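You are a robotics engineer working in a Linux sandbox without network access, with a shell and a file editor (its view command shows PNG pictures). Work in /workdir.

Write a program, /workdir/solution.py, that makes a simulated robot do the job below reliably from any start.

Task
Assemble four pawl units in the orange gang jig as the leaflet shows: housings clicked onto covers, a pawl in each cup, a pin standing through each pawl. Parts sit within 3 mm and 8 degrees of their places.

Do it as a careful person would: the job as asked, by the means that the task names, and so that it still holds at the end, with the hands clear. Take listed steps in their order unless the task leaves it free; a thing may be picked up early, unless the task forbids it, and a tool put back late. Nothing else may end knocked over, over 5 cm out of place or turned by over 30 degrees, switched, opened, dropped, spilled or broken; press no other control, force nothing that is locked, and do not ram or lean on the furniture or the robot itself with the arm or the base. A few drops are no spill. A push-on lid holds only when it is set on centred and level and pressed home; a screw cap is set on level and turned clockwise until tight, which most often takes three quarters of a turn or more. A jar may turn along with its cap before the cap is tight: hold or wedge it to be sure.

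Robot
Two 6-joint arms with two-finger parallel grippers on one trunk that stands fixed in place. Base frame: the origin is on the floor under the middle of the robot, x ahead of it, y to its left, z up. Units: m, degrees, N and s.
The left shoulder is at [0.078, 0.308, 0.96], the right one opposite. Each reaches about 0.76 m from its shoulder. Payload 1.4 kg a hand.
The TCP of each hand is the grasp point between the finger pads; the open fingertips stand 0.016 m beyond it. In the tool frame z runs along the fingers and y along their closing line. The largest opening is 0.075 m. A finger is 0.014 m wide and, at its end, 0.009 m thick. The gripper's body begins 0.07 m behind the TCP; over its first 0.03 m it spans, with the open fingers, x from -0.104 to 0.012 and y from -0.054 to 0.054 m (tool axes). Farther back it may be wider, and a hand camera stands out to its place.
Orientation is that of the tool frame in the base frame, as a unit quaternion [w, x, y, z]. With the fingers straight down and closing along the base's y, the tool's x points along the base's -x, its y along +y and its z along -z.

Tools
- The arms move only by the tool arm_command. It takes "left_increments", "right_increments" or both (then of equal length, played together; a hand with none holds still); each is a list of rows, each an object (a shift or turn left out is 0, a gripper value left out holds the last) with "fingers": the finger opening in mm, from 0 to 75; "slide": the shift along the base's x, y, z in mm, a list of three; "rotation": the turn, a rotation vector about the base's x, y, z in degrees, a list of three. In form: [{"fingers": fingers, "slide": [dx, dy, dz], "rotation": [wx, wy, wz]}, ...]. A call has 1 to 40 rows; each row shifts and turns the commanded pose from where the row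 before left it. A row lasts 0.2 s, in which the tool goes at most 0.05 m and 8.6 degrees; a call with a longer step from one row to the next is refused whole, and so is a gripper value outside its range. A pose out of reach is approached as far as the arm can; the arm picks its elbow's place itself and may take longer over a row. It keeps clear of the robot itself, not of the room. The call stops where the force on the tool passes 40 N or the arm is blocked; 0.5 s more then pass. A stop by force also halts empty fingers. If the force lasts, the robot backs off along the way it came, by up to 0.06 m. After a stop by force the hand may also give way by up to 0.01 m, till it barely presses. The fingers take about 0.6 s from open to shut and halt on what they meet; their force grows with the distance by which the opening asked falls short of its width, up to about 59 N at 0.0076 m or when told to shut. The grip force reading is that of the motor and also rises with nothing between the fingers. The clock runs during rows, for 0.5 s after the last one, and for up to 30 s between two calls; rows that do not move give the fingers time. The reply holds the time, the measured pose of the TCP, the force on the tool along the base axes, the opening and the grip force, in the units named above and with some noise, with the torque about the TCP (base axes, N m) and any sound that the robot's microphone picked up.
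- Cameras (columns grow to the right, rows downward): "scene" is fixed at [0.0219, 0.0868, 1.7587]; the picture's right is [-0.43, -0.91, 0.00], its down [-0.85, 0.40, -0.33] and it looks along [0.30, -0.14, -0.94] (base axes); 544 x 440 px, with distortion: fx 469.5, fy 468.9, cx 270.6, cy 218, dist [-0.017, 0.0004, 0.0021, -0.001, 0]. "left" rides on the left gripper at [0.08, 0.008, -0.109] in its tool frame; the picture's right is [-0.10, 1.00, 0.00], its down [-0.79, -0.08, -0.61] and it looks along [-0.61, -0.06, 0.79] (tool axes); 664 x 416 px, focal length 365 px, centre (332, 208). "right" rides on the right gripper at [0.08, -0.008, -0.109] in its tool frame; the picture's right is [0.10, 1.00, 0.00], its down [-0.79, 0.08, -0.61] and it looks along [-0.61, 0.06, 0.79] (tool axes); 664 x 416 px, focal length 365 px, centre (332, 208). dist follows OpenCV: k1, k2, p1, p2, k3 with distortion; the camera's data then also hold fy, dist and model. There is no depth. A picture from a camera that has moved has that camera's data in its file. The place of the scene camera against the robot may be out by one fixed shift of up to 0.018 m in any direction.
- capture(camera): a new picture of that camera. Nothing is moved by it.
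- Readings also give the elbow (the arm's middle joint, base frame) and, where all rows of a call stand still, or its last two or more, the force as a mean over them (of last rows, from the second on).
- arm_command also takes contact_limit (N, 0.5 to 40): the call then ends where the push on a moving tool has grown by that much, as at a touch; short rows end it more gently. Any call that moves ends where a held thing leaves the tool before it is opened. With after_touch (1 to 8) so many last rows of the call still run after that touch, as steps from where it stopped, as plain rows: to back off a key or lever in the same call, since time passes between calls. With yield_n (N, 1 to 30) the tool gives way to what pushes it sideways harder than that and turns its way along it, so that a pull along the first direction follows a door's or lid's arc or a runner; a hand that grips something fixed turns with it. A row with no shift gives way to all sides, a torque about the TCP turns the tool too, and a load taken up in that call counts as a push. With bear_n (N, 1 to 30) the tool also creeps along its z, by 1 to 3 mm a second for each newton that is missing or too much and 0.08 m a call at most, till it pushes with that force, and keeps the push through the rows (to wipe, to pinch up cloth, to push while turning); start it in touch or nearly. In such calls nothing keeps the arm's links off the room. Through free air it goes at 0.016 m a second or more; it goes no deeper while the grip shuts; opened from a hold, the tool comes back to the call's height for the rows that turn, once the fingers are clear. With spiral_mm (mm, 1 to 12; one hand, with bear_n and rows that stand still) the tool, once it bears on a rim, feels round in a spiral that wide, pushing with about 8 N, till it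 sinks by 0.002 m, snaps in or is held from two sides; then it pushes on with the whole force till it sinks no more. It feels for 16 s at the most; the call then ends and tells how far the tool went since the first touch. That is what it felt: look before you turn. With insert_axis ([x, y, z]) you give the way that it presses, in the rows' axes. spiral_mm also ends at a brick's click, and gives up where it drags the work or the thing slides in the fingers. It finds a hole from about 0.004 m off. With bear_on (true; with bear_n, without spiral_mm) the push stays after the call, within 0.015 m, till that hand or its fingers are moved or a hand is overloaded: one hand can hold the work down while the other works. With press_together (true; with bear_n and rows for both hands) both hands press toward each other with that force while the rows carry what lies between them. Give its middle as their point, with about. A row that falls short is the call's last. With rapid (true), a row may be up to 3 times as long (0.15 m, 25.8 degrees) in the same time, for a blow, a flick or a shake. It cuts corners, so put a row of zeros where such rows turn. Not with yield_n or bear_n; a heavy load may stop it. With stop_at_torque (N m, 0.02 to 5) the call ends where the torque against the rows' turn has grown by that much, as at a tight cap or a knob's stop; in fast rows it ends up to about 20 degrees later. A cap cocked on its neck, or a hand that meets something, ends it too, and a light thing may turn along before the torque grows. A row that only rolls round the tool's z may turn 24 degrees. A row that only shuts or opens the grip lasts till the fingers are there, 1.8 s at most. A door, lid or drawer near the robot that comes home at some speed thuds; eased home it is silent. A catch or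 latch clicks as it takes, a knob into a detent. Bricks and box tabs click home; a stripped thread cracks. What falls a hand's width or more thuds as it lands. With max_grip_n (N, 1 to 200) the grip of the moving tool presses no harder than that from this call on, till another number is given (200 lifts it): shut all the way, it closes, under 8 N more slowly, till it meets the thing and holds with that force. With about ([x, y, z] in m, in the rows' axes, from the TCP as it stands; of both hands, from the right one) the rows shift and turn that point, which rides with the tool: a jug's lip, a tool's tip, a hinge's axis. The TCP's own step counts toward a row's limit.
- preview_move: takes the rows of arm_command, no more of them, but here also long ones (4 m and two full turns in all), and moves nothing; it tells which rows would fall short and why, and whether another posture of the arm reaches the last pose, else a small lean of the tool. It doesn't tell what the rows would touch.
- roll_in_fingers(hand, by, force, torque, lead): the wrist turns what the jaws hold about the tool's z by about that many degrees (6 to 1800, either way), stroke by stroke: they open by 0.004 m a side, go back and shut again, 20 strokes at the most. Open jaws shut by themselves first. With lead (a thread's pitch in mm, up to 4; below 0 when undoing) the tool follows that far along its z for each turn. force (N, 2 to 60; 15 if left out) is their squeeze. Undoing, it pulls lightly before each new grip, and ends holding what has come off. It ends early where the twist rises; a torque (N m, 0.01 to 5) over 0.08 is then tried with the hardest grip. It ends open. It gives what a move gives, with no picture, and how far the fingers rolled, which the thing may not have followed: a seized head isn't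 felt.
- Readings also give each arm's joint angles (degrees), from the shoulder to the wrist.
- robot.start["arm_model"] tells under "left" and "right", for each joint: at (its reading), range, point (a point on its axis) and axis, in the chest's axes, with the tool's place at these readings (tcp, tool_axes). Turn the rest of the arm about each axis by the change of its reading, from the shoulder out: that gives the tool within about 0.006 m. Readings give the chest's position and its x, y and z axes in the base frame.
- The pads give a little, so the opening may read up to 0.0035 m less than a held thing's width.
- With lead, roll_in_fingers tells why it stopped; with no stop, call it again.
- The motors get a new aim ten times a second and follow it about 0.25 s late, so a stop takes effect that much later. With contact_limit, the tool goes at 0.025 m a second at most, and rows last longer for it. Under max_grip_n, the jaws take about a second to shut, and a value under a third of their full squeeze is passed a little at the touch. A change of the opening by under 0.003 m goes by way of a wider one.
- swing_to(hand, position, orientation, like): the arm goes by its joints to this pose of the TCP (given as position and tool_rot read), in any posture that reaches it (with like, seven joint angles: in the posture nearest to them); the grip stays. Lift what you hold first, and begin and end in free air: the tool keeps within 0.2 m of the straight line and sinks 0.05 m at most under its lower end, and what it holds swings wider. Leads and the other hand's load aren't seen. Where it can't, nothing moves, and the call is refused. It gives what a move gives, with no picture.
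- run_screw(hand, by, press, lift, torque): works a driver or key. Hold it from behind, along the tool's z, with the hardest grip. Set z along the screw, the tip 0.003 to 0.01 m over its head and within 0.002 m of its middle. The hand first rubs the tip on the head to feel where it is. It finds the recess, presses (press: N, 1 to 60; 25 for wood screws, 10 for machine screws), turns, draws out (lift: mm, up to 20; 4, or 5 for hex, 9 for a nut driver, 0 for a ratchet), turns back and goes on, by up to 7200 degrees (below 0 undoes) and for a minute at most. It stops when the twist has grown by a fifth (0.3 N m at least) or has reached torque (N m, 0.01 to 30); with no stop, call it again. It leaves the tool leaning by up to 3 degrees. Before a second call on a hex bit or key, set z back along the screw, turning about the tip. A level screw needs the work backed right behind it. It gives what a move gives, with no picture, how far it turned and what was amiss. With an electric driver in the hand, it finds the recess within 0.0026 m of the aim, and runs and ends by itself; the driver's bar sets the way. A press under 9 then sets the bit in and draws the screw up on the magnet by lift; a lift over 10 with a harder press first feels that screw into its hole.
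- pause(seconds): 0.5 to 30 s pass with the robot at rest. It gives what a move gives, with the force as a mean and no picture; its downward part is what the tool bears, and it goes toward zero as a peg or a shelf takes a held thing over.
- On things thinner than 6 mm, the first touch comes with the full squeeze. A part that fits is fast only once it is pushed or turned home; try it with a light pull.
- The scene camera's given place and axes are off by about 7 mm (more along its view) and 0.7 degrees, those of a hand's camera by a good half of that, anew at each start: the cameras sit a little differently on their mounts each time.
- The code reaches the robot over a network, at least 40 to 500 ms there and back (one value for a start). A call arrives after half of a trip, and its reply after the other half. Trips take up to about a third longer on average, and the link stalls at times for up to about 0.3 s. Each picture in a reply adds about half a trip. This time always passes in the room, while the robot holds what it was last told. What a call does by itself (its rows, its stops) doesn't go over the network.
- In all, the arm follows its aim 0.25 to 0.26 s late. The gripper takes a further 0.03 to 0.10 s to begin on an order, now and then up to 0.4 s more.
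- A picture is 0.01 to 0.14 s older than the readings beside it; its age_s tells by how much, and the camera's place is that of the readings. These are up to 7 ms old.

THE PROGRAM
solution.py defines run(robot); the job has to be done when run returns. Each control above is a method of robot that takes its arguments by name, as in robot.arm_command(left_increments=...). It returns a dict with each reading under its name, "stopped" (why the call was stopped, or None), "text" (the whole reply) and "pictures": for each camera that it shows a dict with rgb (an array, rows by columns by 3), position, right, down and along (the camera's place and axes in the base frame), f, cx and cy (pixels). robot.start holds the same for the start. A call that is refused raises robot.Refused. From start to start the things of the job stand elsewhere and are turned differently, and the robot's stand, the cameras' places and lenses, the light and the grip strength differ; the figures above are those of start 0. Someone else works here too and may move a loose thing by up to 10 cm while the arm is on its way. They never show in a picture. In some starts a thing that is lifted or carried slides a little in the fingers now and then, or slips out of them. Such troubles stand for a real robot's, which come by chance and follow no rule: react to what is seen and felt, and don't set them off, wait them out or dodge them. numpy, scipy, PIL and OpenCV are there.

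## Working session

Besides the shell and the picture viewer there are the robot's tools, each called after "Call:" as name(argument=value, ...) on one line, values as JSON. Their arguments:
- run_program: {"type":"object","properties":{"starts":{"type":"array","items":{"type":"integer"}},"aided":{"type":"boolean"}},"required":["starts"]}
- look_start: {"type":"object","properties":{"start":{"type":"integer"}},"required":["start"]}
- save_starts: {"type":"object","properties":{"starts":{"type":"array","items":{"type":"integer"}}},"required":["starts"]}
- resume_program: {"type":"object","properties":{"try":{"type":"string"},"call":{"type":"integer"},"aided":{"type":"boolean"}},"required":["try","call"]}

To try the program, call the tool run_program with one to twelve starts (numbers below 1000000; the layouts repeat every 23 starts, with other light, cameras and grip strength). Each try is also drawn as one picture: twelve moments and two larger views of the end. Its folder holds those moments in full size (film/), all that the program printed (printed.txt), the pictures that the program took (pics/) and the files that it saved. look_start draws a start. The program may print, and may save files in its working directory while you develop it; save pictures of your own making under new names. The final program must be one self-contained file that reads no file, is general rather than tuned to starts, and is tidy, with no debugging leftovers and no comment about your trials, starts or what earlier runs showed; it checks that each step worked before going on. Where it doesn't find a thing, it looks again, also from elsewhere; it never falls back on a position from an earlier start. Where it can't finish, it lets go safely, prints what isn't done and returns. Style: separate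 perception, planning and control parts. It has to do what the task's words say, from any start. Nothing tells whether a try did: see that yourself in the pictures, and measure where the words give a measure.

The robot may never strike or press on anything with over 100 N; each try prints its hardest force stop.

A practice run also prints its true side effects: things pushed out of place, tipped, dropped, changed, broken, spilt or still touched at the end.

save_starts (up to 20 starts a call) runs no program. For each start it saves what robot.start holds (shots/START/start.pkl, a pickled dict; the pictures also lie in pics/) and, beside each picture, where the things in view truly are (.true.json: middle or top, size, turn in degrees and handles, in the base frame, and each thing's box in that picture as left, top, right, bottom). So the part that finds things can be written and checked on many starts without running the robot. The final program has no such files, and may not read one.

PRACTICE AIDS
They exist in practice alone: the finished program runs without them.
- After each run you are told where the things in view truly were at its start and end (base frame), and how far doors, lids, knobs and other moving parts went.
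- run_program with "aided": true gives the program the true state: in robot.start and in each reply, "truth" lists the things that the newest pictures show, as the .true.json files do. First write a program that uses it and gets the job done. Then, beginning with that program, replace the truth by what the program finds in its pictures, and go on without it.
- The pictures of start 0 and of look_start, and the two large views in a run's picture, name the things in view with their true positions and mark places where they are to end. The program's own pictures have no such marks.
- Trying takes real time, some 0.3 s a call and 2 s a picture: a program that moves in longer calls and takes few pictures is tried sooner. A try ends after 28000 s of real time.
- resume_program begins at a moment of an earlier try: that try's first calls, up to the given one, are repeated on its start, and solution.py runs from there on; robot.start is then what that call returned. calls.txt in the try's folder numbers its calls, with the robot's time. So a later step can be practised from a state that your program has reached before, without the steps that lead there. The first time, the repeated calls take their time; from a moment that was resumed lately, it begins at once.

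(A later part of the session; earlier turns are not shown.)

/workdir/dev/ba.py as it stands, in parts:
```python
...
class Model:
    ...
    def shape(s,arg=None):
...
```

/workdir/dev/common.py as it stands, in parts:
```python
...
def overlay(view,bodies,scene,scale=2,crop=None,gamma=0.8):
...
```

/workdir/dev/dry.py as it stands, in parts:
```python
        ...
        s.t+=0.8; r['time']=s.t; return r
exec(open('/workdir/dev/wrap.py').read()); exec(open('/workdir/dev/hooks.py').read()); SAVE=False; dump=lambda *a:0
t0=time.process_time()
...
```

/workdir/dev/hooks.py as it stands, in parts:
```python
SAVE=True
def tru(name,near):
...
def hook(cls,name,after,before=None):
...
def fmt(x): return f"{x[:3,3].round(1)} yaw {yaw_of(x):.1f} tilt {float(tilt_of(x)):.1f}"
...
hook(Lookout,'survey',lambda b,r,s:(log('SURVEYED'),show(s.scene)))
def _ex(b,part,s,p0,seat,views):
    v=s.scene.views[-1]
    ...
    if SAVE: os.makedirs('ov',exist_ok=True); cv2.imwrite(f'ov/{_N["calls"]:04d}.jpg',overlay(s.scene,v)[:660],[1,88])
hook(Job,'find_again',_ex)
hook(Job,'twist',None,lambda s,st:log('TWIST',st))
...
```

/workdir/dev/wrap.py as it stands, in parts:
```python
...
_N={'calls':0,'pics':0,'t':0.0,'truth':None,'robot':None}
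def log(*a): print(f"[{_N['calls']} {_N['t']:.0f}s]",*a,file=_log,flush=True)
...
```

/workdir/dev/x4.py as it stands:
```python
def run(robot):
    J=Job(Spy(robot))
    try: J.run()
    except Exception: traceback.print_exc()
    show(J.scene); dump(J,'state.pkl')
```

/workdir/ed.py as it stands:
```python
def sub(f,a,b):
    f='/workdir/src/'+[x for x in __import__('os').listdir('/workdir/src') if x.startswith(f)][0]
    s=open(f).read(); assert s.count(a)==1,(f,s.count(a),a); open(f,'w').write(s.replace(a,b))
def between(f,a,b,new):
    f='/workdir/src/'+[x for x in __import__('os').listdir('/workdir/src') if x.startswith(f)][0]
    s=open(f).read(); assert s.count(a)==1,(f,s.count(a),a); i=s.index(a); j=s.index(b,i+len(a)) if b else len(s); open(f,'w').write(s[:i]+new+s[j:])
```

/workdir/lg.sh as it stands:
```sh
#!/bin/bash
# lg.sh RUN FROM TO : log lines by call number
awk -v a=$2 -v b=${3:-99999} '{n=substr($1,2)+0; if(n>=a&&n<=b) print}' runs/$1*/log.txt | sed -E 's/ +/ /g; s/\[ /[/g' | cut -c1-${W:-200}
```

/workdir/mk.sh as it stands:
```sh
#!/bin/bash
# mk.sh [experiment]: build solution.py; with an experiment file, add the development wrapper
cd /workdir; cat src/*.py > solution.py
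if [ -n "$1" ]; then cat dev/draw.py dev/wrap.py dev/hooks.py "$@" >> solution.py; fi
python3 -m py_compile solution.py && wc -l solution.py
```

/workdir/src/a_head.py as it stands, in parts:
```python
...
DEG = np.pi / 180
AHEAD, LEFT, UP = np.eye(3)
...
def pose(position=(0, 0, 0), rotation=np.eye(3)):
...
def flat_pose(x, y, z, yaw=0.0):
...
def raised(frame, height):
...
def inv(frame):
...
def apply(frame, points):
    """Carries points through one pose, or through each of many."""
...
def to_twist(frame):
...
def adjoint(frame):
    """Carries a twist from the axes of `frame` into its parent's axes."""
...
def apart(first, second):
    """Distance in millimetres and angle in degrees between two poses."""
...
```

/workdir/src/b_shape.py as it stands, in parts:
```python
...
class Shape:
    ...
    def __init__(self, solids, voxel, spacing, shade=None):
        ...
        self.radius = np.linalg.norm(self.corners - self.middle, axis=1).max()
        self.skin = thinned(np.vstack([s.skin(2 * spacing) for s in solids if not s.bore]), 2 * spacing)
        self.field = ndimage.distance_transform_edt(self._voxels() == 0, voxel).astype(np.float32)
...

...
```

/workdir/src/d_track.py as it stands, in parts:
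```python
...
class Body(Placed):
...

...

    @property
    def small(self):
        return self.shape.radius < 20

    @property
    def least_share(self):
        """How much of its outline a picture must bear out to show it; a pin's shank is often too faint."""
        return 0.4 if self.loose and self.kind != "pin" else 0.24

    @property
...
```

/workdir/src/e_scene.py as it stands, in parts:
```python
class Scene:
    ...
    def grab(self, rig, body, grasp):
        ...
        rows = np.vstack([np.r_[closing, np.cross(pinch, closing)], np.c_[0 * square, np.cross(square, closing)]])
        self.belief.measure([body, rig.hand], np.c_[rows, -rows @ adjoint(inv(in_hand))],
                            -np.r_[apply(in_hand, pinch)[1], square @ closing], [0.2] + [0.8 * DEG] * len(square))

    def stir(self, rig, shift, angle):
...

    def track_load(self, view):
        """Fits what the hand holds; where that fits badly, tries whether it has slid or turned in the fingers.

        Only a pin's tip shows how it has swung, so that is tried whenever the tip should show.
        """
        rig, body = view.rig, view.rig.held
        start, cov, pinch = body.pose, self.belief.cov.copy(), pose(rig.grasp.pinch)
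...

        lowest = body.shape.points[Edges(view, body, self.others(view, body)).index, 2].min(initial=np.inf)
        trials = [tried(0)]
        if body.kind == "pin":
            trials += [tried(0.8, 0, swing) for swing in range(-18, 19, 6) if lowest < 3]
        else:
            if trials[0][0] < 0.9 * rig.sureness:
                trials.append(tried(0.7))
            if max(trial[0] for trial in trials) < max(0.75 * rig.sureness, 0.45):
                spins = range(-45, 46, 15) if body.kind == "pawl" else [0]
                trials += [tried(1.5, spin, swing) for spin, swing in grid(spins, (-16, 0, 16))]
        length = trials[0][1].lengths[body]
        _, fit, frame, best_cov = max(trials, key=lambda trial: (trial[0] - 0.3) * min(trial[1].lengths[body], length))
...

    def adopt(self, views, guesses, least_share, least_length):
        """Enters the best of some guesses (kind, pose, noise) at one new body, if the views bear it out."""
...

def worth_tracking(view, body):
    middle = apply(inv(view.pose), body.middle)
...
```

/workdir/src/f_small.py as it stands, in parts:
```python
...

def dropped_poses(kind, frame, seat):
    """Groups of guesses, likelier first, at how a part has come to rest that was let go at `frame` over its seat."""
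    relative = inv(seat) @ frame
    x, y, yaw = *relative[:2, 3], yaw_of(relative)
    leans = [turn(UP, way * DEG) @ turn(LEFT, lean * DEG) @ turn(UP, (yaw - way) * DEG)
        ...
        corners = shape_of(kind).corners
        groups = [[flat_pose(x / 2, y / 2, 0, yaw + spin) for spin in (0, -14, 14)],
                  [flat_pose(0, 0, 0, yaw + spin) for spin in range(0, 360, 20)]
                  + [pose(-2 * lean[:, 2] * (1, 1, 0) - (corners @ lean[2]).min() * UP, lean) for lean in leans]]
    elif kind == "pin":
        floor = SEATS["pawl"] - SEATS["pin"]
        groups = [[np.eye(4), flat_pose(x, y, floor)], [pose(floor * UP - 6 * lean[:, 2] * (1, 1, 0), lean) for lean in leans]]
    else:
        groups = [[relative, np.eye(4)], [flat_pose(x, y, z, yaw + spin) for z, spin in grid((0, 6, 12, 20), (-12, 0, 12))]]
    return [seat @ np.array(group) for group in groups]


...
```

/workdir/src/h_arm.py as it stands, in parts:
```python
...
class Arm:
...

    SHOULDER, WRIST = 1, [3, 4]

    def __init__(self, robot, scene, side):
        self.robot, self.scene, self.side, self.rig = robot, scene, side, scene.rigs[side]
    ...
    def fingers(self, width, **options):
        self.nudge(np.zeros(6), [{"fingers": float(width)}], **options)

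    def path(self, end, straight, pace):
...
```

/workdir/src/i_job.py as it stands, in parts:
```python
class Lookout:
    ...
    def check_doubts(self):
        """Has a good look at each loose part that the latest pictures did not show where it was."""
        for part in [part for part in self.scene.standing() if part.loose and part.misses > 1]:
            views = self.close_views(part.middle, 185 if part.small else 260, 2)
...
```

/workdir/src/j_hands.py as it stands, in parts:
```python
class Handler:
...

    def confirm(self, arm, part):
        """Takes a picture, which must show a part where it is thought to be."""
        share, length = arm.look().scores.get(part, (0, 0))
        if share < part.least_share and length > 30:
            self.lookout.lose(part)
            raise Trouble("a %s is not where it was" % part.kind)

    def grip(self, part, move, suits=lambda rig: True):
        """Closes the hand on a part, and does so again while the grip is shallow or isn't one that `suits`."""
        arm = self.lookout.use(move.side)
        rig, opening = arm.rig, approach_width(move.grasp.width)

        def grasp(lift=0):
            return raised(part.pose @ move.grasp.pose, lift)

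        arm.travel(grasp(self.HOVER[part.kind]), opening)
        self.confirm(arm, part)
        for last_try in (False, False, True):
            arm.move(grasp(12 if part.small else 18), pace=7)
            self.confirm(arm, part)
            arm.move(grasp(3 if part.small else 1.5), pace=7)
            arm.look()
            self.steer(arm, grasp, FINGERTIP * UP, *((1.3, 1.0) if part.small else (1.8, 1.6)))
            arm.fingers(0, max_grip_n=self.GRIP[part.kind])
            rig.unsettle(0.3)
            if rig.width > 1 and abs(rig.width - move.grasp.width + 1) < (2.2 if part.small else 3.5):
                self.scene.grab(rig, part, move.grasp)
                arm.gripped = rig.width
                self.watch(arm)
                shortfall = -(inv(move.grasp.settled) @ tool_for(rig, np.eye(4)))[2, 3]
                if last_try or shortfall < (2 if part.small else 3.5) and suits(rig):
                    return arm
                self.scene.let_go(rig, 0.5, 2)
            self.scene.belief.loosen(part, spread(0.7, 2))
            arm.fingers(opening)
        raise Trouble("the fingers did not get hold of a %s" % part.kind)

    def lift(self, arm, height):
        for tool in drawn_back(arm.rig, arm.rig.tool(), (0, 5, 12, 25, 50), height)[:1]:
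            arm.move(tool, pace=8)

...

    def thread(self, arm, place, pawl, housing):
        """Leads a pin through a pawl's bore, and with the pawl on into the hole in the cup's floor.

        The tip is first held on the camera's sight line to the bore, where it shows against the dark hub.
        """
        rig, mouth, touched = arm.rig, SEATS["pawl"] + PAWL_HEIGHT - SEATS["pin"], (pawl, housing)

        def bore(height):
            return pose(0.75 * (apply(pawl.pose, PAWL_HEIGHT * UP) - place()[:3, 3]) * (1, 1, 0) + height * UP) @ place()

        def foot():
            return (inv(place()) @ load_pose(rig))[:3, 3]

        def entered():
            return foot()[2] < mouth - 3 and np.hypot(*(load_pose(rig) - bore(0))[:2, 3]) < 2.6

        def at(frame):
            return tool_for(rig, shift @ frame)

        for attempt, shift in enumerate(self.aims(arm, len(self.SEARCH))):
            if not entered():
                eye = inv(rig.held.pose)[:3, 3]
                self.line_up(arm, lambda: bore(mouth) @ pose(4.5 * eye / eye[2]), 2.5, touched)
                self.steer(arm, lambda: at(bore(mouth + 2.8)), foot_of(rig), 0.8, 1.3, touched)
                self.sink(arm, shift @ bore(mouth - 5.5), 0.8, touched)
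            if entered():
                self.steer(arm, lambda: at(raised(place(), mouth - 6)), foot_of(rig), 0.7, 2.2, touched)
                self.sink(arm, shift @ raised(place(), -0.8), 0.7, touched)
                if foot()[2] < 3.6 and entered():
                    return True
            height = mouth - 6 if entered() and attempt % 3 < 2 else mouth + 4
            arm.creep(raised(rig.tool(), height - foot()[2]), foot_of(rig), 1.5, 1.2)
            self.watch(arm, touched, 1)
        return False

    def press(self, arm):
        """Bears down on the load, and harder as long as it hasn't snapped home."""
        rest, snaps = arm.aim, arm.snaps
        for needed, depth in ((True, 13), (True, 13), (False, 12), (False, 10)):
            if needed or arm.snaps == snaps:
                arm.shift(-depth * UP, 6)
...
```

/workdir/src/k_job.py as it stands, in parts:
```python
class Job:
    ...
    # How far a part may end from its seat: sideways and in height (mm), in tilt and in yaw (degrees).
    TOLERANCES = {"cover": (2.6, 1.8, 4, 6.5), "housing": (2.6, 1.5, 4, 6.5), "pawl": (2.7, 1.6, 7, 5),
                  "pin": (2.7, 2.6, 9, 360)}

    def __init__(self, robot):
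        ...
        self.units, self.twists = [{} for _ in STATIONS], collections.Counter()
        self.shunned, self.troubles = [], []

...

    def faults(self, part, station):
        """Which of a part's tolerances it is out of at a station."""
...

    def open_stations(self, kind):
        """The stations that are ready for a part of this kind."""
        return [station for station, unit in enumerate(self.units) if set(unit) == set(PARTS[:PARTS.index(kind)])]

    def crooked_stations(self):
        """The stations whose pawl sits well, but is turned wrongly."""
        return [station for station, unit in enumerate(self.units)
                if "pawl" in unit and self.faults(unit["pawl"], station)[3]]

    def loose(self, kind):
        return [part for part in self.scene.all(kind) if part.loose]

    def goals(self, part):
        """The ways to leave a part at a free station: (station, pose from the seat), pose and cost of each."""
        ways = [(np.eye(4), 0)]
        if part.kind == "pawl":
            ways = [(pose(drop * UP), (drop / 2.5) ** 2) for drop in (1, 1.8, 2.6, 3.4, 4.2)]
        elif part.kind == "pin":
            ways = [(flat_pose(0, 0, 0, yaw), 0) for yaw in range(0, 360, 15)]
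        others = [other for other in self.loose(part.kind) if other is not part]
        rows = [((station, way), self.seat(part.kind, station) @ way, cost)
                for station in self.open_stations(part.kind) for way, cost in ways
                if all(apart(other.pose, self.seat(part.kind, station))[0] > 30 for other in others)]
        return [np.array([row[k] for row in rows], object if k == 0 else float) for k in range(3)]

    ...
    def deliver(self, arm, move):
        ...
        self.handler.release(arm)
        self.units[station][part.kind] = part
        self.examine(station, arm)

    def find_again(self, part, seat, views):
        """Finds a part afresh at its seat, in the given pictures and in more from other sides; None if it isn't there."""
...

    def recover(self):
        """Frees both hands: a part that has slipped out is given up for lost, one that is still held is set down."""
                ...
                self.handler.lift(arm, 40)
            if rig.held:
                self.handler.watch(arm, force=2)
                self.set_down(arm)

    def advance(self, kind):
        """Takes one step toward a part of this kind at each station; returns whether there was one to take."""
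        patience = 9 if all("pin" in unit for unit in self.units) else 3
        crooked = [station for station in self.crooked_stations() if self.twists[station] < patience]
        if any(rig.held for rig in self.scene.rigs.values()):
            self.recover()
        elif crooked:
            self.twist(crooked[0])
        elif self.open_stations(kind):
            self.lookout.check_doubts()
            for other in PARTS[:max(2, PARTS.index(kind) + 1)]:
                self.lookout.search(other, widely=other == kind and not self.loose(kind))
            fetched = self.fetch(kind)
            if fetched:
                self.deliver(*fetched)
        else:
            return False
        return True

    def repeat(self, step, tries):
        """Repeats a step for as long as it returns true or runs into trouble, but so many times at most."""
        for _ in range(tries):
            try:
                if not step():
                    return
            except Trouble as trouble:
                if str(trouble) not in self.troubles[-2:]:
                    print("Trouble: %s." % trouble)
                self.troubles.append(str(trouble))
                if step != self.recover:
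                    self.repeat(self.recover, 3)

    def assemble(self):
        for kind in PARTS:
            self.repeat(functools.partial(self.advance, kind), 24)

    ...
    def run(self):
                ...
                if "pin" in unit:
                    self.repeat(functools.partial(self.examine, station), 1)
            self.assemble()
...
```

View /workdir/start0/pics/000_scene.png

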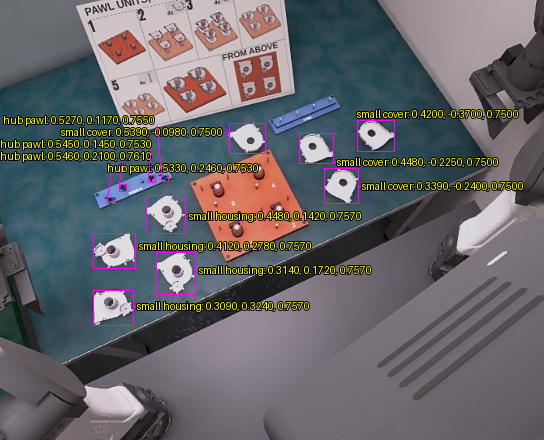

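```bash
cd /workdir; cp -r src src_bak5; cat dev/wrap.py; cat dev/draw.py | head -60; cat dev/lib.py; W=170 ./lg.sh 036_start96 840 1010 | grep -v "move " | cut -c1-170 | head -150
```

```text
# ---- development wrapper ----
import pickle,time,os,traceback,copyreg
np.set_printoptions(precision=2,suppress=True,linewidth=200)
_log=open('log.txt','w')
_N={'calls':0,'pics':0,'t':0.0,'truth':None,'robot':None}
def log(*a): print(f"[{_N['calls']} {_N['t']:.0f}s]",*a,file=_log,flush=True)
class Spy:
    def __init__(s,r): _N['robot']=r; s.start=r.start; s.Refused=r.Refused
    def __getstate__(s): return {}
    def __setstate__(s,d):
        r=_N['robot']
        if r: s.start=r.start; s.Refused=r.Refused
    def __getattr__(s,k):
        if k.startswith('__'): raise AttributeError(k)
        f=getattr(_N['robot'],k)
        def g(**kw):
            r=f(**kw); _N['calls']+=1; _N['t']=r.get('time',_N['t']); _N.setdefault('last',{}).update(r)
            if r.get('truth'): _N['truth']=r['truth']
            if k!='capture':
                t=r['text']
                if r['stopped'] or any(w in t.lower() for w in('click','thud','short','sound','heard','crack')) or 'bear_n' in kw: log('TEXT',r['stopped'],'|',' / '.join(l for l in t.split('\n') if not l.startswith(('left_','right_','chest','time'))))
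            return r
        return g
_obs=Scene.observe
def _observe(s,side,pic):
    t=time.process_time(); rig=s.rigs[side]; pre=rig.camera(); v=_obs(s,side,pic); _N['pics']+=1; n=_N['calls']
    log('look',side,f'{time.process_time()-t:.1f}s','shift',np.round(apart(pre,v.pose),2),' '.join(f'{b.kind[:3]}{x[0]:.2f}/{x[1]:.0f}' for b,x in v.scores.items() if x[1]))
    if SAVE:
        os.makedirs('ov',exist_ok=True); cv2.imwrite(f'ov/{n:04d}.jpg',overlay(s,v)[:660],[1,88])
    return v
Scene.observe=_observe
_mv=Arm.move
def _move(s,tool,*a,**k):
    p0=s.rig.tool()[:3,3]; r=_mv(s,tool,*a,**k); T=s.rig.tool()
    log('move',s.side[0],tool[:3,3].round(1),'by',round(float(np.linalg.norm(p0-tool[:3,3])),1),'err',(T-tool)[:3,3],'rot',rotvec(T@inv(tool))/DEG,'F',r[s.side+'_wrist_force'],'w',round(s.rig.width,1))
    return r
Arm.move=_move
View.__getstate__=lambda s:{**vars(s),'images':{},'rgb':s.rgb.astype(np.uint8)}
View.__setstate__=lambda s,d:vars(s).update({**d,'rgb':d['rgb'].astype(np.float32)})
Body.__getstate__=lambda s:{k:v for k,v in vars(s).items() if k!='shape'}
def _bs(s,d): vars(s).update(d); s.shape=shape_of(d['kind'])
Body.__setstate__=_bs
class _P(pickle.Pickler):
    def persistent_id(s,o):
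        if isinstance(o,type) and globals().get(o.__name__) is o and o.__module__==Scene.__module__: return o.__name__
    def reducer_override(s,o):
        if type(o).__module__==Scene.__module__ and not isinstance(o,(type,tuple,BaseException)) and not callable(o):
            return copyreg._reconstructor,(type(o),object,None),o.__getstate__()
        return NotImplemented
class _U(pickle.Unpickler):
    def persistent_load(s,n): return globals()[n]
def dump(o,name):
    with open(name,'wb') as f: _P(f).dump(o)
def load(name):
    o=_U(open(name,'rb')).load(); sc=getattr(o,'scene',None)
    if sc:
        for r in sc.rigs.values(): r.open_to(r.width)
    return o
def show(sc):
    for b in sc.bodies: log(' ',b.kind,b.middle.round(1),'z0',round(b.pose[2,3],2),'yaw',round(np.degrees(np.arctan2(b.pose[1,0],b.pose[0,0])),1),'tilt',round(float(tilt_of(b.pose)),1),b.carrier or '')
_cmd=Arm.command; _raw=open('raw.pkl','wb')
def _command(s,rows,**o):
    aim=s.aim; r=_cmd(s,rows,**o)
    pickle.dump(dict(n=_N['calls'],t=r['time'],side=s.side,aim=aim,rows=len(rows),fing=[x['fingers'] for x in rows if 'fingers' in x],read=tool_pose(r,s.side),F=r[s.side+'_wrist_force'],T=r[s.side+'_wrist_torque'],qa=r[s.side+'_joint angles'],q=s.rig.joints,qc=s.rig.chain.posture(aim),held=s.rig.held and s.rig.held.kind,terms=s.lag.terms.copy(),tag=_N.get('tag')),_raw); _raw.flush()
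    return r
Arm.command=_command
def overlay(scene,view,bodies=None,scale=2,gamma=0.85,crop=None):
    im=(255*(view.rgb[:,:,::-1]/255)**gamma).astype(np.uint8)
    im=cv2.resize(im,None,fx=scale,fy=scale,interpolation=cv2.INTER_CUBIC)
    if bodies is None: bodies=[b for b in scene.standing() if b.kind!='leaflet']+[view.rig.held or view.rig.hand]
    for b in bodies:
        if not len(b.shape.points): continue
        e=Edges(view,b,scene.others(view,b))
        if len(e.index)<3: continue
        o,s=e.search(2.0)
        for p,oo,ss in zip(e.pixels,o,s):
            q=np.round(((p+0.5)*scale-0.5)*16).astype(int)
            cv2.circle(im,tuple(q),12,(0,255,0) if ss>0.3 and abs(oo)<0.8 else (255,0,255),-1,cv2.LINE_AA,4)
        f,l=e.agreement(); c=(e.pixels.min(0)*scale).astype(int)
        cv2.putText(im,f'{f/l:.2f}',(int(c[0]),max(12,int(c[1]))),0,0.45,(0,255,255),1)
    if crop is not None:
        x0,x1,y0,y1=[int(c*scale) for c in crop]; im=im[max(0,y0):y1,max(0,x0):x1]
    return im
import sys,pickle,os,glob,json,time
sys.path.insert(0,'/workdir/dev')
for _f in sorted(glob.glob('/workdir/src/*.py')):
    exec(compile(open(_f).read(),_f,'exec'))
from mont import mont
np.set_printoptions(precision=2,suppress=True,linewidth=170)
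exec(open('/workdir/dev/draw.py').read())
[841 1339s] look right 0.5s shift [0.74 0.08] han0.79/731 rac0.79/1364 pin0.37/77 pin0.31/58 pin0.43/61
[843 1341s] look right 0.7s shift [1.79 0.3 ] han0.73/731 rac0.80/1421 pin0.35/87 pin0.33/74 pin0.18/72
[845 1344s] creep True n 2 from [-1.4 -0.3 -2.1] to [0. 0.7 -0.1]
[846 1344s] look right 0.7s shift [0.34 0.05] han0.73/731 rac0.79/1426 pin0.37/86 pin0.28/72 pin0.23/71
[847 1347s] fingers 0 3.3 jitter [0.4 0.2 1.2]
[848 1347s] look right 0.4s shift [1.39 0.17] pin0.21/20 rac0.79/1452 pin0.35/86 pin0.36/70
[848 1347s] GRIPPED w 3.3 [-0.1 -0. -1.5 -0. -0.2 -0.5]
[850 1350s] look right 0.9s shift [4.75 0.55] pin0.30/37 jig0.92/63 rac0.80/1279 pin0.42/57 pin0.43/50
[850 1350s] PICKED pin w 3.3 inhand [-0.1 -0. -1.5 0. -0.2 -0.5]
[853 1360s] look right 1.0s shift [1.42 0.33] pin0.00/11 jig0.78/1156 rac0.98/405 hou0.66/357 hou0.77/27 hou0.84/906 hou0.64/990 paw0.89/72 paw0.92/99
[855 1364s] look right 1.4s shift [0.64 0.19] pin0.62/24 jig0.74/1104 rac0.99/156 hou0.65/324 hou0.81/39 hou0.83/877 hou0.68/1017 paw0.89/72 paw0.69/40 paw0.90/82
[856 1366s] creep True n 1 from [0.6 1. 2.6] to [-0.1 0.2 0.3]
[857 1366s] look right 1.3s shift [0.52 0.12] pin0.73/30 jig0.74/1106 rac1.00/120 hou0.66/324 hou0.64/27 hou0.82/854 hou0.68/1035 paw0.90/75 paw0.81/44 paw0.94/80
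[861 1372s] creep True n 4 from [-3.1 0.7 2. ] to [-0.5 -0.2 0.7]
[862 1372s] look right 1.4s shift [0.3 0.11] pin0.73/25 jig0.73/1112 rac0.99/180 hou0.65/339 hou0.72/21 hou0.83/893 hou0.70/1051 paw0.91/77 paw0.69/42 paw0.90/86
[874 1384s] creep True n 12 from [0.1 -0.1 9. ] to [0.2 0.4 0.5]
[875 1384s] look right 1.5s shift [1.06 0.23] pin0.75/20 jig0.73/1085 rac0.99/69 hou0.66/240 hou0.52/42 hou0.82/857 hou0.71/1055 paw0.83/81 paw0.82/24 paw0.91/83
[875 1384s] DOWN [0.1 0.2 0.2] yaw 0.0 tilt 3.5 inhand [1.5 0.7 38. ] w 3.6
[893 1402s] creep True n 18 from [0. -0.2 10.6] to [-0.5 0.4 0.1]
[894 1402s] look right 0.8s shift [0.66 0.1 ] jig0.74/1092 hou0.64/150 hou0.63/45 hou0.79/817 hou0.74/1073 paw0.86/77 paw0.75/45
[894 1402s] DOWN [0.3 -0.3 0.1] yaw 0.0 tilt 3.2 inhand [1.5 0.7 38. ] w 3.6
[895 1404s] fingers 12.9 12.8 jitter [-0. 0.2 1. ]
[897 1407s] look right 1.0s shift [1.21 0.21] han0.80/695 jig0.73/1167 rac0.99/330 hou0.71/324 hou0.69/234 hou0.82/888 hou0.69/1014 paw0.93/71 paw0.79/104 paw0.83/24
[899 1413s] fingers 75 74.9 jitter [0.2 0.5 -0.4]
[900 1413s] look right 0.9s shift [1. 0.36] han0.87/659 jig0.65/985 str0.85/102 hou0.71/492 hou0.82/510 hou0.78/1157 hou0.77/477 paw0.72/96 paw0.88/26
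[902 1420s] look right 0.9s shift [1.73 0.21] han0.83/689 jig0.62/957 rac0.93/219 hou0.76/715 hou0.80/147 hou0.84/1215 hou0.59/717 paw0.71/66 paw0.89/112
[902 1420s] adopt pin 3 2 ('[318. 79.4 41.6] yaw -2.6 tilt 1.2', array([0.81, 59.53]))
[902 1420s] EXAMINED pin [0.2 -0.1 0.4] yaw -0.3 tilt 1.5 [0.81 59.53] at [318. 80.]
[902 1420s] adopt pawl 3 3 ('[318.1 79.1 46.6] yaw -2.8 tilt 0.3', array([0.86, 285.22]))
[902 1420s] EXAMINED pawl [0.4 -0.3 -0.4] yaw -0.6 tilt 0.4 [0.86 285.22] at [318. 79.]
[902 1420s] GRIP pin [542.7 -136.6 6.8] yaw -1.7 tilt 0.8 right True w 5 tip [0.3 -0.5 19.5] roll 0 goal [420.4 74.4 40.8] yaw 29.8 tilt 0.4 lean 7 8
[906 1440s] fingers 12.9 13.2 jitter [0.8 0.5 1. ]
[907 1440s] look right 0.4s shift [1.43 0.18] han0.83/735 rac0.82/1176 pin0.53/45 pin0.66/49
[909 1443s] look right 0.4s shift [1.24 0.17] han0.78/735 rac0.83/1226 pin0.49/56 pin0.68/53
[911 1445s] look right 0.4s shift [0.56 0.09] han0.75/735 rac0.84/1162 pin0.47/62 pin0.53/57
[932 1464s] creep True n 21 from [0.9 -0.7 4.8] to [-0.4 0.1 -0.7]
[933 1464s] look right 0.4s shift [1.78 0.26] han0.74/735 rac0.83/1177 pin0.41/62 pin0.64/64
[934 1466s] fingers 0 3.6 jitter [0.2 0. -0.3]
[935 1466s] look right 0.7s shift [2.45 0.29] pin0.43/17 rac0.86/1235 pin0.47/62
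[935 1466s] GRIPPED w 3.6 [0.1 0.1 -1.2 0.2 -0.4 -0.2]
[937 1470s] look right 0.7s shift [0.92 0.1 ] pin0.22/22 rac0.86/1183 pin0.60/49
[937 1470s] PICKED pin w 3.6 inhand [0. 0.1 -1.3 0.2 -0.3 -0.2]
[940 1476s] look right 0.8s shift [1.11 0.31] pin0.10/15 jig0.75/1054 hou0.90/984 hou0.89/1028 hou0.91/312 hou0.79/150 paw0.86/60 paw0.70/92
[942 1479s] look right 1.3s shift [0.92 0.13] pin0.72/41 jig0.78/939 hou0.91/1036 hou0.85/1075 hou0.90/354 hou0.75/135 paw0.90/58 paw0.77/85
[946 1484s] creep True n 4 from [1.3 0.2 2.7] to [-0.2 0.1 0.2]
[947 1484s] look right 1.3s shift [0.35 0.08] pin0.81/35 jig0.79/956 hou0.91/1044 hou0.83/1085 hou0.92/357 hou0.76/138 paw0.78/57 paw0.79/81
[963 1500s] creep True n 16 from [-0. -0.2 8.7] to [-0.6 0.3 0.5]
[964 1500s] look right 0.8s shift [1.16 0.2 ] pin0.82/21 jig0.78/947 hou0.91/1105 hou0.83/1136 hou0.93/330 hou0.78/126 paw0.81/58 paw0.72/74
[964 1500s] DOWN [-0.8 0.1 -0.7] yaw 0.0 tilt 4.3 inhand [-2.5 1.1 38. ] w 3.6
[972 1508s] creep True n 8 from [-1.2 0.5 -0.3] to [0.1 0.5 0.8]
[973 1508s] look right 0.8s shift [0.65 0.18] pin0.66/21 jig0.77/970 hou0.91/1113 hou0.84/1138 hou0.93/321 hou0.77/123 paw0.82/60 paw0.34/68
[981 1517s] creep True n 8 from [0. -0.3 10. ] to [0.3 0.5 -0.4]
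[982 1517s] look right 0.8s shift [0.8 0.29] jig0.80/941 hou0.90/1145 hou0.81/1173 hou0.94/306 hou0.74/105 paw0.82/54 paw0.66/41
[982 1517s] DOWN [-0.1 -0.4 -0.9] yaw -0.1 tilt 5.2 inhand [-2.4 1.1 38.1] w 3.6
[983 1520s] fingers 12.9 12.6 jitter [-0.1 -0.1 -0.5]
[985 1522s] look right 0.9s shift [2.01 0.66] han0.81/738 jig0.72/1084 hou0.84/1034 hou0.87/1088 hou0.84/354 hou0.48/144 paw0.86/62 paw0.57/96
[987 1531s] fingers 75 75.0 jitter [-0.2 -0.3 -0.6]
[988 1531s] look right 1.0s shift [0.18 0.2 ] han0.84/677 jig0.62/783 rac0.89/171 str0.88/300 hou0.85/480 hou0.60/1057 hou0.84/408 hou0.74/888 paw0.84/54 paw0.73/14 paw0.
[990 1537s] look right 0.7s shift [0.81 0.2 ] han0.78/693 jig0.61/599 rac0.94/249 hou0.83/1155 hou0.77/1004 hou0.79/345 paw0.85/117 paw0.59/78
[990 1537s] adopt pin 3 2 ('[420.5 74.8 40.6] yaw -0.3 tilt 1.5', array([0.77, 61.92]))
[990 1537s] EXAMINED pin [0.4 0.4 -0.2] yaw -0.2 tilt 1.5 [0.77 61.92] at [420. 74.]
[990 1537s] adopt pawl 3 3 ('[420.6 75. 45.8] yaw -0.6 tilt 0.7', array([0.62, 242.96]))
[990 1537s] EXAMINED pawl [0.2 0.4 -0.7] yaw -0.5 tilt 0.7 [0.62 242.96] at [420. 75.]
[990 1537s] GRIP pin [541.7 -180.3 6.9] yaw -1.7 tilt 0.4 right True w 5 tip [1.3 1.3 19.9] roll 0 goal [320.3 179.2 41.6] yaw 58.5 tilt 0.4 lean 24 24
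[994 1552s] fingers 12.9 13.1 jitter [-0.1 0. 0.3]
[995 1552s] look right 0.5s shift [1.75 0.32] han0.77/735 jig0.67/330 rac0.81/1099 pin0.33/73 hou0.70/75 hou0.72/108
[997 1556s] look right 0.4s shift [1.1 0.17] han0.85/735 jig0.67/297 rac0.81/1075 pin0.36/84 hou0.55/21 hou0.73/96
[999 1558s] look right 0.5s shift [0.86 0.07] han0.86/735 jig0.65/264 rac0.83/1028 pin0.31/89 hou0.70/63
[1003 1562s] creep True n 4 from [-0.3 -0.1 3.1] to [0.5 -0.3 0. ]
[1004 1562s] look right 0.4s shift [0.1 0.08] han0.86/735 jig0.67/264 rac0.80/1017 pin0.28/88 hou0.68/57
[1005 1564s] fingers 0 3.8 jitter [0.7 0. 0.2]
[1006 1564s] look right 0.3s shift [1.3 0.21] pin0.10/32 jig0.66/261 rac0.82/1000 hou0.61/54
[1006 1564s] GRIPPED w 3.8 [-0.7 0. 0.1 0.1 -0.4 0.1]
[1008 1568s] look right 0.9s shift [1.33 0.16] pin0.80/82 jig0.69/327 rac0.80/1121 hou0.75/72 hou0.78/108
[1008 1568s] PICKED pin w 3.8 inhand [1. 0.1 0.8 1.4 -4.5 -0.7]
```

```bash
cd /workdir; cat > tmp/e1.py <<'EOF'
import sys; sys.path.insert(0,'/workdir')
from ed import *
# ---- perception: the pin's tip
sub('e_', '''        self.belief.measure([body, rig.hand], np.c_[rows, -rows @ adjoint(inv(in_hand))],
                            -np.r_[apply(in_hand, pinch)[1], square @ closing], [0.2] + [0.8 * DEG] * len(square))
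''', '''        askew = (2.5 if body.kind == "pin" else 0.8) * DEG
        self.belief.measure([body, rig.hand], np.c_[rows, -rows @ adjoint(inv(in_hand))],
                            -np.r_[apply(in_hand, pinch)[1], square @ closing], [0.2] + [askew] * len(square))
''')
sub('e_', '''        if rig.held:
            self.track_load(view)
        else:
            self.track_hand(view)
''', '''        if not rig.held:
            self.track_hand(view)
        elif rig.held.kind == "pin":
            self.track_tip(view)
        else:
            self.track_load(view)
''')
between('e_', '    def track_load(self, view):', '        rig, body = view.rig, view.rig.held', '''    def track_load(self, view):
        """Fits what the hand holds; where that fits badly, tries whether it has slid or turned in the fingers."""
''')
between('e_', '        lowest = body.shape.points[Edges', '        length = trials[0][1]', '''        trials = [tried(0)]
        if trials[0][0] < 0.9 * rig.sureness:
            trials.append(tried(0.7))
        if max(trial[0] for trial in trials) < max(0.75 * rig.sureness, 0.45):
            spins = range(-45, 46, 15) if body.kind == "pawl" else [0]
            trials += [tried(1.5, spin, swing) for spin, swing in grid(spins, (-16, 0, 16))]
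''')
sub('e_', '''    def adopt(self, views, guesses''', '''    def track_tip(self, view):
        """Fits a held pin by its tip, which alone shows how it has swung, while that is clear of other things."""
        pin, deviations = view.rig.held, np.array([0.4, 0.8])
        tip, (offset, merit) = pin.pose[:3, 3], tip_offset(view, pin)
        if merit < 0.62 or first_met(view, tip + 1.5 * np.r_[np.eye(3), -np.eye(3)], self.others(view, pin)).max() >= 0:
            return
        rows = np.c_[np.eye(2), -tip[:2] / tip[2]] @ pin.pose[:3, :3] @ np.eye(3, 6) * view.focal / tip[2]
        if offset @ np.linalg.solve(rows @ self.belief.of(pin) @ rows.T + np.diag(deviations ** 2), offset) > 9:
            self.stir(view.rig, (0.4, 0.1, 0.4), (2.5, 5, 0))
        self.belief.measure([pin], rows, offset, deviations)
        view.scores[pin] = merit, 0

    def rest_tip(self, support, levels):
        """Takes a held pin that the newest picture has near one of a body's levels to be standing on it."""
        view = self.views[-1]
        pin = view.rig.held
        relative = inv(support.pose) @ view.pose @ pin.pose
        gap, row = min(np.subtract(levels, relative[2, 3]), key=abs), np.r_[relative[2, :3], 0, 0, 0]
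        if abs(gap) < 2.5:
            rows = np.r_[row, row @ adjoint(inv(pin.pose)), -row @ adjoint(inv(relative))]
            self.belief.measure([pin, view, support], rows[None], [gap], [0.4])

    def adopt(self, views, guesses''')
sub('e_', '''def worth_tracking(view, body):''', '''def tip_offset(view, pin):
    """How many pixels from its expected place a held pin's pale tip shows, and how clearly."""
    tip, head = view.pixels(apply(pin.pose, np.outer((0, PIN_LENGTH), UP)))
    way, cone = unit(tip - head), view.pixels(apply(pin.pose, pin.shape.lumps()[0]))
    normals = arc(0, 0, 1, -90, 90, 13) @ [way, way[::-1] * (1, -1)]
    outline, flank = cone[(cone @ normals.T).argmax(0)], np.outer((1.5, 3, 4.5), way)
    outline, normals = np.r_[outline[0] - flank, outline, outline[-1] - flank], np.pad(normals, ((3, 3), (0, 0)), "edge")
    shifts = grid(np.arange(-8, 8.1, 0.25), np.arange(-14, 14.1, 0.25))
    inner, outer = (sample(view.cue("orange", 0.5), shifts[:, None] + outline + k * normals) for k in (-1.2, 1.8))
    steps = np.tanh(2.5 * (inner - outer) / (inner + outer + 30))
    sides = np.array([side.mean(1) for side in np.split(steps, (7, 12), axis=1)])
    merit = (sides.mean(0) + sides.min(0)) / 2
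    best = np.argmax(merit - shifts ** 2 @ (0.0018, 0.0012))
    return shifts[best] - 1.2 * way, merit[best]


def worth_tracking(view, body):''')
sub('f_', '''def dropped_poses(kind, frame, seat):
    """Groups of guesses, likelier first, at how a part has come to rest that was let go at `frame` over its seat."""
    relative = inv(seat) @ frame
''', '''def shank_shows(views, seat):
    """Whether most views show a pale streak where the shank of a seated pin leaves its pawl."""
    contrasts, axis = [], apply(seat, np.outer(np.linspace(15, 19, 5), UP))
    for view in views:
        side = unit(np.cross(axis[0] - view.pose[:3, 3], UP))
        lines = axis + np.arange(-1.2, 1.21, 0.2)[:, None, None] * side
        left, middle, right = (sample(view.cue("orange", 0.6), view.project(lines + k * side)).mean(1)
                               for k in (-2.5, 0, 2.5))
        beside = np.maximum(left, right)
        contrasts.append(((middle - beside) / (middle + beside + 30)).max())
    return np.median(contrasts or [0]) > 0.16


def dropped_poses(kind, relative):
    """Groups of guesses, likelier first, at how a part has come to rest that was let go at a pose from its seat."""
''')
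sub('f_', '''        groups = [[flat_pose(x / 2, y / 2, 0, yaw + spin) for spin in (0, -14, 14)],
                  [flat_pose(0, 0, 0, yaw + spin) for spin in range(0, 360, 20)]
                  + [pose(-2 * lean[:, 2] * (1, 1, 0) - (corners @ lean[2]).min() * UP, lean) for lean in leans]]
    elif kind == "pin":
        floor = SEATS["pawl"] - SEATS["pin"]
        groups = [[np.eye(4), flat_pose(x, y, floor)], [pose(floor * UP - 6 * lean[:, 2] * (1, 1, 0), lean) for lean in leans]]
    else:
        groups = [[relative, np.eye(4)], [flat_pose(x, y, z, yaw + spin) for z, spin in grid((0, 6, 12, 20), (-12, 0, 12))]]
    return [seat @ np.array(group) for group in groups]
''', '''        return ([flat_pose(x / 2, y / 2, 0, yaw + spin) for spin in (0, -14, 14)],
                [flat_pose(0, 0, 0, yaw + spin) for spin in range(0, 360, 20)]
                + [pose(-2 * lean[:, 2] * (1, 1, 0) - (corners @ lean[2]).min() * UP, lean) for lean in leans])
    if kind == "pin":
        floor = SEATS["pawl"] - SEATS["pin"]
        return ([np.eye(4), flat_pose(x, y, floor)],
                [pose(floor * UP - 6 * lean[:, 2] * (1, 1, 0), lean) for lean in leans])
    return ([relative, np.eye(4)],
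            [flat_pose(x, y, z, yaw + spin) for z, spin in grid((0, 6, 12, 20), (-12, 0, 12))])
''')
# ---- small is a property of the shape
sub('b_', '''        self.skin = thinned(np.vstack([s.skin(2''', '''        self.small = self.radius < 20
        self.skin = thinned(np.vstack([s.skin(2''')
sub('d_', '''        return self.shape.radius < 20
''', '''        return self.shape.small
''')
sub('d_', '''        """How much of its outline a picture must bear out to show it; a pin's shank is often too faint."""
        return 0.4 if self.loose and self.kind != "pin" else 0.24
''', '''        """How much of its outline a picture must bear out to show it."""
        return 0.4 if self.missable else 0.24
''')
sub('d_', '''    @property
    def least_share(self):''', '''    @property
    def missable(self):
        """Whether a picture can tell that it is gone; a pin is too faint for that."""
        return self.loose and self.kind != "pin"

    @property
    def least_share(self):''')
sub('i_', 'if part.loose and part.misses > 1]', 'if part.missable and part.misses > 1]')
# ---- arm
sub('h_', '''        self.nudge(np.zeros(6), [{"fingers": float(width)}], **options)
''', '''        self.nudge(np.zeros(6), [*self.SETTLE, {"fingers": float(width)}], **options)

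    def roll(self, angle, **options):
        """Shuts the fingers, turns them and opens them again, all in one call so that the hand doesn't stray."""
        rows = [*self.rows_to(self.aim_for(self.rig.joints, np.zeros(6))), *self.SETTLE, {"fingers": 0.0}, {}]
        rows += [*self.rows_to(self.aim @ flat_pose(0, 0, 0, angle)), *self.SETTLE, {"fingers": float(self.rig.width)}]
        self.command(rows, **options)
''')
sub('h_', '''    SHOULDER, WRIST = 1, [3, 4]
''', '''    SHOULDER, WRIST = 1, [3, 4]
    SETTLE = [{}] * 3
''')
# ---- hands
between('j_', '    def confirm(self, arm, part):', '    def lift(self, arm, height):', '''    def confirm(self, arm, part):
        """Takes a picture, which must show a part where it is thought to be."""
        share, length = arm.look().scores.get(part, (0, 0))
        if part.missable and share < part.least_share and length > 30:
            self.lookout.lose(part)
            raise Trouble("a %s is not where it was" % part.kind)

    def hover(self, part, move):
        """Brings the open hand over a part."""
        arm = self.lookout.use(move.side)
        arm.travel(raised(part.pose @ move.grasp.pose, self.HOVER[part.kind]), approach_width(move.grasp.width))
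        self.confirm(arm, part)
        return arm

    def straddle(self, arm, part, move, across, along):
        """Lowers the open fingers round a part."""
        def grasp(lift=0):
            return raised(part.pose @ move.grasp.pose, lift)

        arm.move(grasp(12 if part.small else 18), pace=7)
        self.confirm(arm, part)
        arm.move(grasp(3 if part.small else 1.5), pace=7)
        arm.look()
        self.steer(arm, grasp, FINGERTIP * UP, across, along)

    def grip(self, part, move, suits):
        """Closes the hand on a part, and does so again while the grip is shallow or isn't one that `suits`."""
        arm = self.hover(part, move)
        rig = arm.rig
        for last_try in (False, False, True):
            self.straddle(arm, part, move, *((1.3, 1.0) if part.small else (1.8, 1.6)))
            arm.fingers(0, max_grip_n=self.GRIP[part.kind])
            rig.unsettle(0.3)
            if rig.width > 1 and abs(rig.width - move.grasp.width + 1) < (2.2 if part.small else 3.5):
                self.scene.grab(rig, part, move.grasp)
                arm.gripped = rig.width
                self.watch(arm)
                shortfall = -(inv(move.grasp.settled) @ tool_for(rig, np.eye(4)))[2, 3]
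                if last_try or shortfall < (2 if part.small else 3.5) and suits(rig):
                    return arm
                self.scene.let_go(rig, 0.5, 2)
            self.scene.belief.loosen(part, spread(0.7, 2))
            arm.fingers(approach_width(move.grasp.width))
        self.lookout.lose(part)
        raise Trouble("the fingers did not get hold of a %s" % part.kind)

    def twist(self, pawl, move, angle):
        """Turns a pawl where it sits."""
        arm = self.hover(pawl, move)
        self.straddle(arm, pawl, move, 0.7, 0.9)
        arm.roll(angle / arm.rig.tool()[2, 2], max_grip_n=self.GRIP["pawl"])
        arm.rig.unsettle(0.3)
        pawl.pose = pawl.pose @ flat_pose(0, 0, 0, angle)
        self.lift(arm, self.HOVER["pawl"])
        return arm

''')
between('j_', '    def thread(self, arm, place, pawl, housing):', '    def press(self, arm):', '''    def thread(self, arm, place, pawl, housing):
        """Leads a pin through a pawl's bore, and with the pawl on into the hole in the cup's floor."""
        rig, mouth, touched = arm.rig, SEATS["pawl"] + PAWL_HEIGHT - SEATS["pin"], (pawl, housing)

        def bore(height):
            hub = apply(pawl.pose, PAWL_HEIGHT * UP) - place()[:3, 3]
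            return pose(0.75 * hub * (1, 1, 0) + height * UP) @ place()

        def floor_hole(height):
            return raised(place(), height)

        def depth():
            return mouth - (inv(place()) @ load_pose(rig))[2, 3]

        def entered():
            return depth() > 3 and np.hypot(*(load_pose(rig) - bore(0))[:2, 3]) < 2.6

        def sight():
            """Holds the tip on the camera's sight line to the hub, against whose dark it shows."""
            for below in (2.5, 6, -1):
                eye = inv(rig.held.pose)[:3, 3]
                self.line_up(arm, lambda: bore(mouth - below) @ pose((5 + below) * eye / eye[2]), 2.5, touched)
                if rig.held in self.scene.views[-1].scores:
                    return

        def probe(hole, start, end, along):
            self.steer(arm, lambda: tool_for(rig, shift @ hole(start)), foot_of(rig), 0.75, along, touched)
            self.sink(arm, shift @ hole(end), 0.75, touched)
            self.scene.rest_tip(pawl, (0, PAWL_HEIGHT))

        for shift in self.aims(arm, len(self.SEARCH)):
            if not entered():
                sight()
                probe(bore, mouth + 3, mouth - 5.5, 1.3)
            if entered():
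                probe(floor_hole, mouth - 6, -0.8, 2.2)
                if entered() and depth() > mouth - 3:
                    return True
            arm.creep(raised(rig.tool(), depth() - (6 if entered() else -4)), foot_of(rig), 1.5, 1.2)
            self.watch(arm, touched, 1)
        return False

''')
# ---- job
between('k_', '    def open_stations(self, kind):', '    def loose(self, kind):', '''    def open_stations(self, kind):
        """The stations that are ready for a part of this kind."""
        return [station for station, unit in enumerate(self.units) if set(unit) == set(PARTS[:PARTS.index(kind)])]

    def free_stations(self, kind, own=None):
        """The open stations at which no loose part of this kind lies, other than one's `own`."""
        others = [part for part in self.loose(kind) if part is not own]
        return [station for station in self.open_stations(kind)
                if all(apart(other.pose, self.seat(kind, station))[0] > 30 for other in others)]

    def crooked_stations(self):
        """The stations whose pawl sits well, but is turned too far from the jig or from its housing."""
        def crooked(unit):
            turns = [yaw_of(inv(body.pose) @ unit["pawl"].pose) for body in (self.scene.one("jig"), unit["housing"])]
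            return np.abs(turns).max() > max(6.3 if "pin" in unit else 5.3, np.ptp(turns) / 2 + 2.5)

        return [station for station, unit in enumerate(self.units) if "pawl" in unit and crooked(unit)]

''')
between('k_', '        others = [other for other in self.loose(part.kind) if other is not part]', '        return [np.array([row[k]', '''        rows = [((station, way), self.seat(part.kind, station) @ way, cost)
                for station in self.free_stations(part.kind, part) for way, cost in ways]
''')
sub('k_', '''        self.units[station][part.kind] = part
        self.examine(station, arm)
''', '''        self.units[station][part.kind] = part
        self.examine(station, ["pin", "pawl"] if part.kind == "pin" else [part.kind], arm)
''')
between('k_', '    def find_again(self, part, seat, views):', '    def recover(self):', '''    def find_again(self, kind, station, dropped, views):
        """Finds a part afresh near its seat, in the given pictures and in more from other sides; else None."""
        small = shape_of(kind).small
        noise = spread(0.7, (2, 2, 6)) if small else spread(1.5, 3)
        for count, group in zip((3, 5), dropped_poses(kind, dropped)):
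            if small and len(views) < count:
                target = apply(self.seat(kind, station), 12 * UP)
                views += self.lookout.close_views(target, 165, count - len(views), len(views))
            seat = self.seat(kind, station)
            found = views and self.scene.adopt(views, [(kind, seat @ guess, noise) for guess in group],
                                               *((0.68, 40) if kind == "pin" else (0.55, 60)))
            if not found and kind == "pin" and shank_shows(views, seat):
                found = Body(kind, seat)
                self.scene.put(found, seat, noise)
            if found:
                return found
        return None

    def enter(self, part, station):
        """Counts a part to its unit if it sits well. A pawl does however it is turned, and always under a pin."""
        unit = self.units[station]
        if "pin" in unit or self.sits_well(part, station):
            unit[part.kind], part.loose = part, False
            unit["cover"].buried = "housing" in unit

    def examine(self, station, kinds, arm=None):
        """Checks a station's topmost parts, first with the arm that has just let go there."""
        unit, views = self.units[station], []
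        for kind in kinds:
            part = unit.pop(kind)
            dropped = inv(self.seat(kind, station)) @ part.pose
            self.scene.forget(part)
            if arm and not views:
                views.append(self.handler.watch(arm, [body for body in unit.values() if not body.buried], 1))
            found = self.find_again(kind, station, dropped, views)
            if "pin" in unit and not found:
                found = part
                self.scene.put(part, self.seat(kind, station) @ dropped, spread(0.7, 3))
            if found:
                self.enter(found, station)
            else:
                self.lookout.leads[kind].append(self.seat(kind, station)[:3, 3])
        for kind in set(kinds) - set(unit):
            raise Trouble("a %s does not sit well" % kind)

    def twist(self, station):
        """Turns a pawl right in its cup."""
        pawl = self.units[station]["pawl"]
        self.twists[station] += 1
        start, angle = raised(pawl.pose, 1), np.clip(yaw_of(inv(pawl.pose) @ self.seat("pawl", station)), -25, 25)
        move = Router(self.scene, pawl, start, [start @ flat_pose(0, 0, 0, angle)], 0, (), self.shunned).first_move()
        if not move:
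            raise Trouble("a pawl cannot be turned in its cup")
        self.shunned.append((move.side, start @ move.grasp.pose))
        self.examine(station, ["pawl"], self.handler.twist(pawl, move, angle))

    def take_stock(self, kind):
        """Looks for what has gone astray, and all over if no part of this kind is at hand."""
        self.lookout.check_doubts()
        for station in self.free_stations("pin"):
            pin = self.lookout.lacks("pin") and self.find_again("pin", station, np.eye(4), [])
            if pin:
                self.enter(pin, station)
        for other in PARTS[:max(2, PARTS.index(kind) + 1)]:
            self.lookout.search(other, widely=other == kind and not self.loose(kind))

''')
between('k_', '        patience = 9 if all', '    def assemble(self):', '''        crooked = [station for station in self.crooked_stations()
                   if self.twists[station] < (12 if "pin" in self.units[station] else 7)]
        if any(rig.held for rig in self.scene.rigs.values()):
            self.recover()
        elif crooked:
            self.twist(crooked[0])
        elif self.open_stations(kind):
            self.take_stock(kind)
            fetched = self.open_stations(kind) and self.fetch(kind)
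            if fetched:
                self.deliver(*fetched)
        else:
            return False
        return True

    def repeat(self, step, tries):
        """Repeats a step while it returns true or runs into trouble, but not into the same one again and again."""
        troubles = collections.Counter()
        for _ in range(tries):
            try:
                if not step():
                    return
                troubles.clear()
            except Trouble as trouble:
                print("Trouble: %s." % trouble)
                troubles[str(trouble)] += 1
                if step != self.recover:
                    self.repeat(self.recover, 3)
                if troubles[str(trouble)] > 3:
                    return

''')
sub('k_', 'self.shunned, self.troubles = [], []', 'self.shunned = []')
sub('k_', 'functools.partial(self.examine, station), 1)', 'functools.partial(self.examine, station, ["pin", "pawl"]), 1)')
sub('k_', 'self.repeat(functools.partial(self.advance, kind), 24)', 'self.repeat(functools.partial(self.advance, kind), 32)')
between('k_', '    def faults(self, part, station):', '    def open_stations', '''    def sits_well(self, part, station):
        offset = inv(self.seat(part.kind, station)) @ part.pose
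        errors = np.hypot(*offset[:2, 3]), offset[2, 3], tilt_of(offset), yaw_of(offset)
        return np.all(np.abs(errors) <= self.TOLERANCES[part.kind])

''')
sub('k_', '"pawl": (2.7, 1.6, 7, 5),\n                  "pin": (2.7, 2.6, 9, 360)}', '"pawl": (2.7, 1.6, 7, 180),\n                  "pin": (2.7, 2.6, 9, 180)}')
EOF
python3 tmp/e1.py && python3 - <<'EOF'
s=open('/workdir/dev/hooks.py').read()
a=s.index('def _ex(b,part'); b=s.index("hook(Job,'find_again'")
s=s[:a]+'''def _ex(b,part,s,kind,st,dropped,views):
    v=s.scene.views[-1]; seat=s.seat(kind,st)
    if part: log('EXAMINED',part.kind,fmt(inv(seat)@part.pose),np.round([x.scores.get(part,(0,0)) for x in views][-1],2),'at',seat[:2,3].round(),'hyaw',kind=='pawl' and round(yaw_of(inv(s.scene.one('jig').pose)@s.units[st]['housing'].pose),1),'shank',kind=='pin' and shank_shows(views,seat)); tru(part.kind,part.middle)
    else: log('EXAMINED',kind,'NONE')
    if SAVE: os.makedirs('ov',exist_ok=True); cv2.imwrite(f'ov/{_N["calls"]:04d}.jpg',overlay(s.scene,v)[:660],[1,88])
'''+s[b:]
s+='''
hook(Handler,'twist',None,lambda s,p,mv,ang:log('TWISTING',round(ang,1),mv.side,'tip',apply(mv.grasp.settled,FINGERTIP*UP).round(1),'lean',round(180-float(tilt_of(p.pose@mv.grasp.pose)))))
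hook(Arm,'roll',lambda b,r,s,a,**k:log('rolled',round(a,1),(to_twist(inv(b)@s.rig.tool())*[1,1,1,57.3,57.3,57.3]).round(1)),lambda s,a,**k:s.rig.tool())
def _tipb(s,v): return tip_offset(v,v.rig.held),foot_of(v.rig)
hook(Scene,'track_tip',lambda b,r,s,v:log('tip',b[0][0].round(1),round(float(b[0][1]),2),'used' if v.rig.held in v.scores else '-',(foot_of(v.rig)-b[1]).round(1),'foot',foot_of(v.rig).round(1),'sd',np.sqrt(np.diag(s.belief.of(v.rig.held))[:3]).round(1)),_tipb)
def _rel(s,sup): return (inv(sup.pose)@s.views[-1].pose@s.views[-1].rig.held.pose)[:3,3].round(1)
hook(Scene,'rest_tip',lambda b,r,s,sup,lv:log('REST',b,'->',_rel(s,sup)),lambda s,sup,lv:_rel(s,sup))
'''
open('/workdir/dev/hooks.py','w').write(s)
EOF
./mk.sh dev/x4.py; grep -n "faults\|\.troubles" src/*.py dev/hooks.py dev/dry.py
```

```text
2873 solution.py
```

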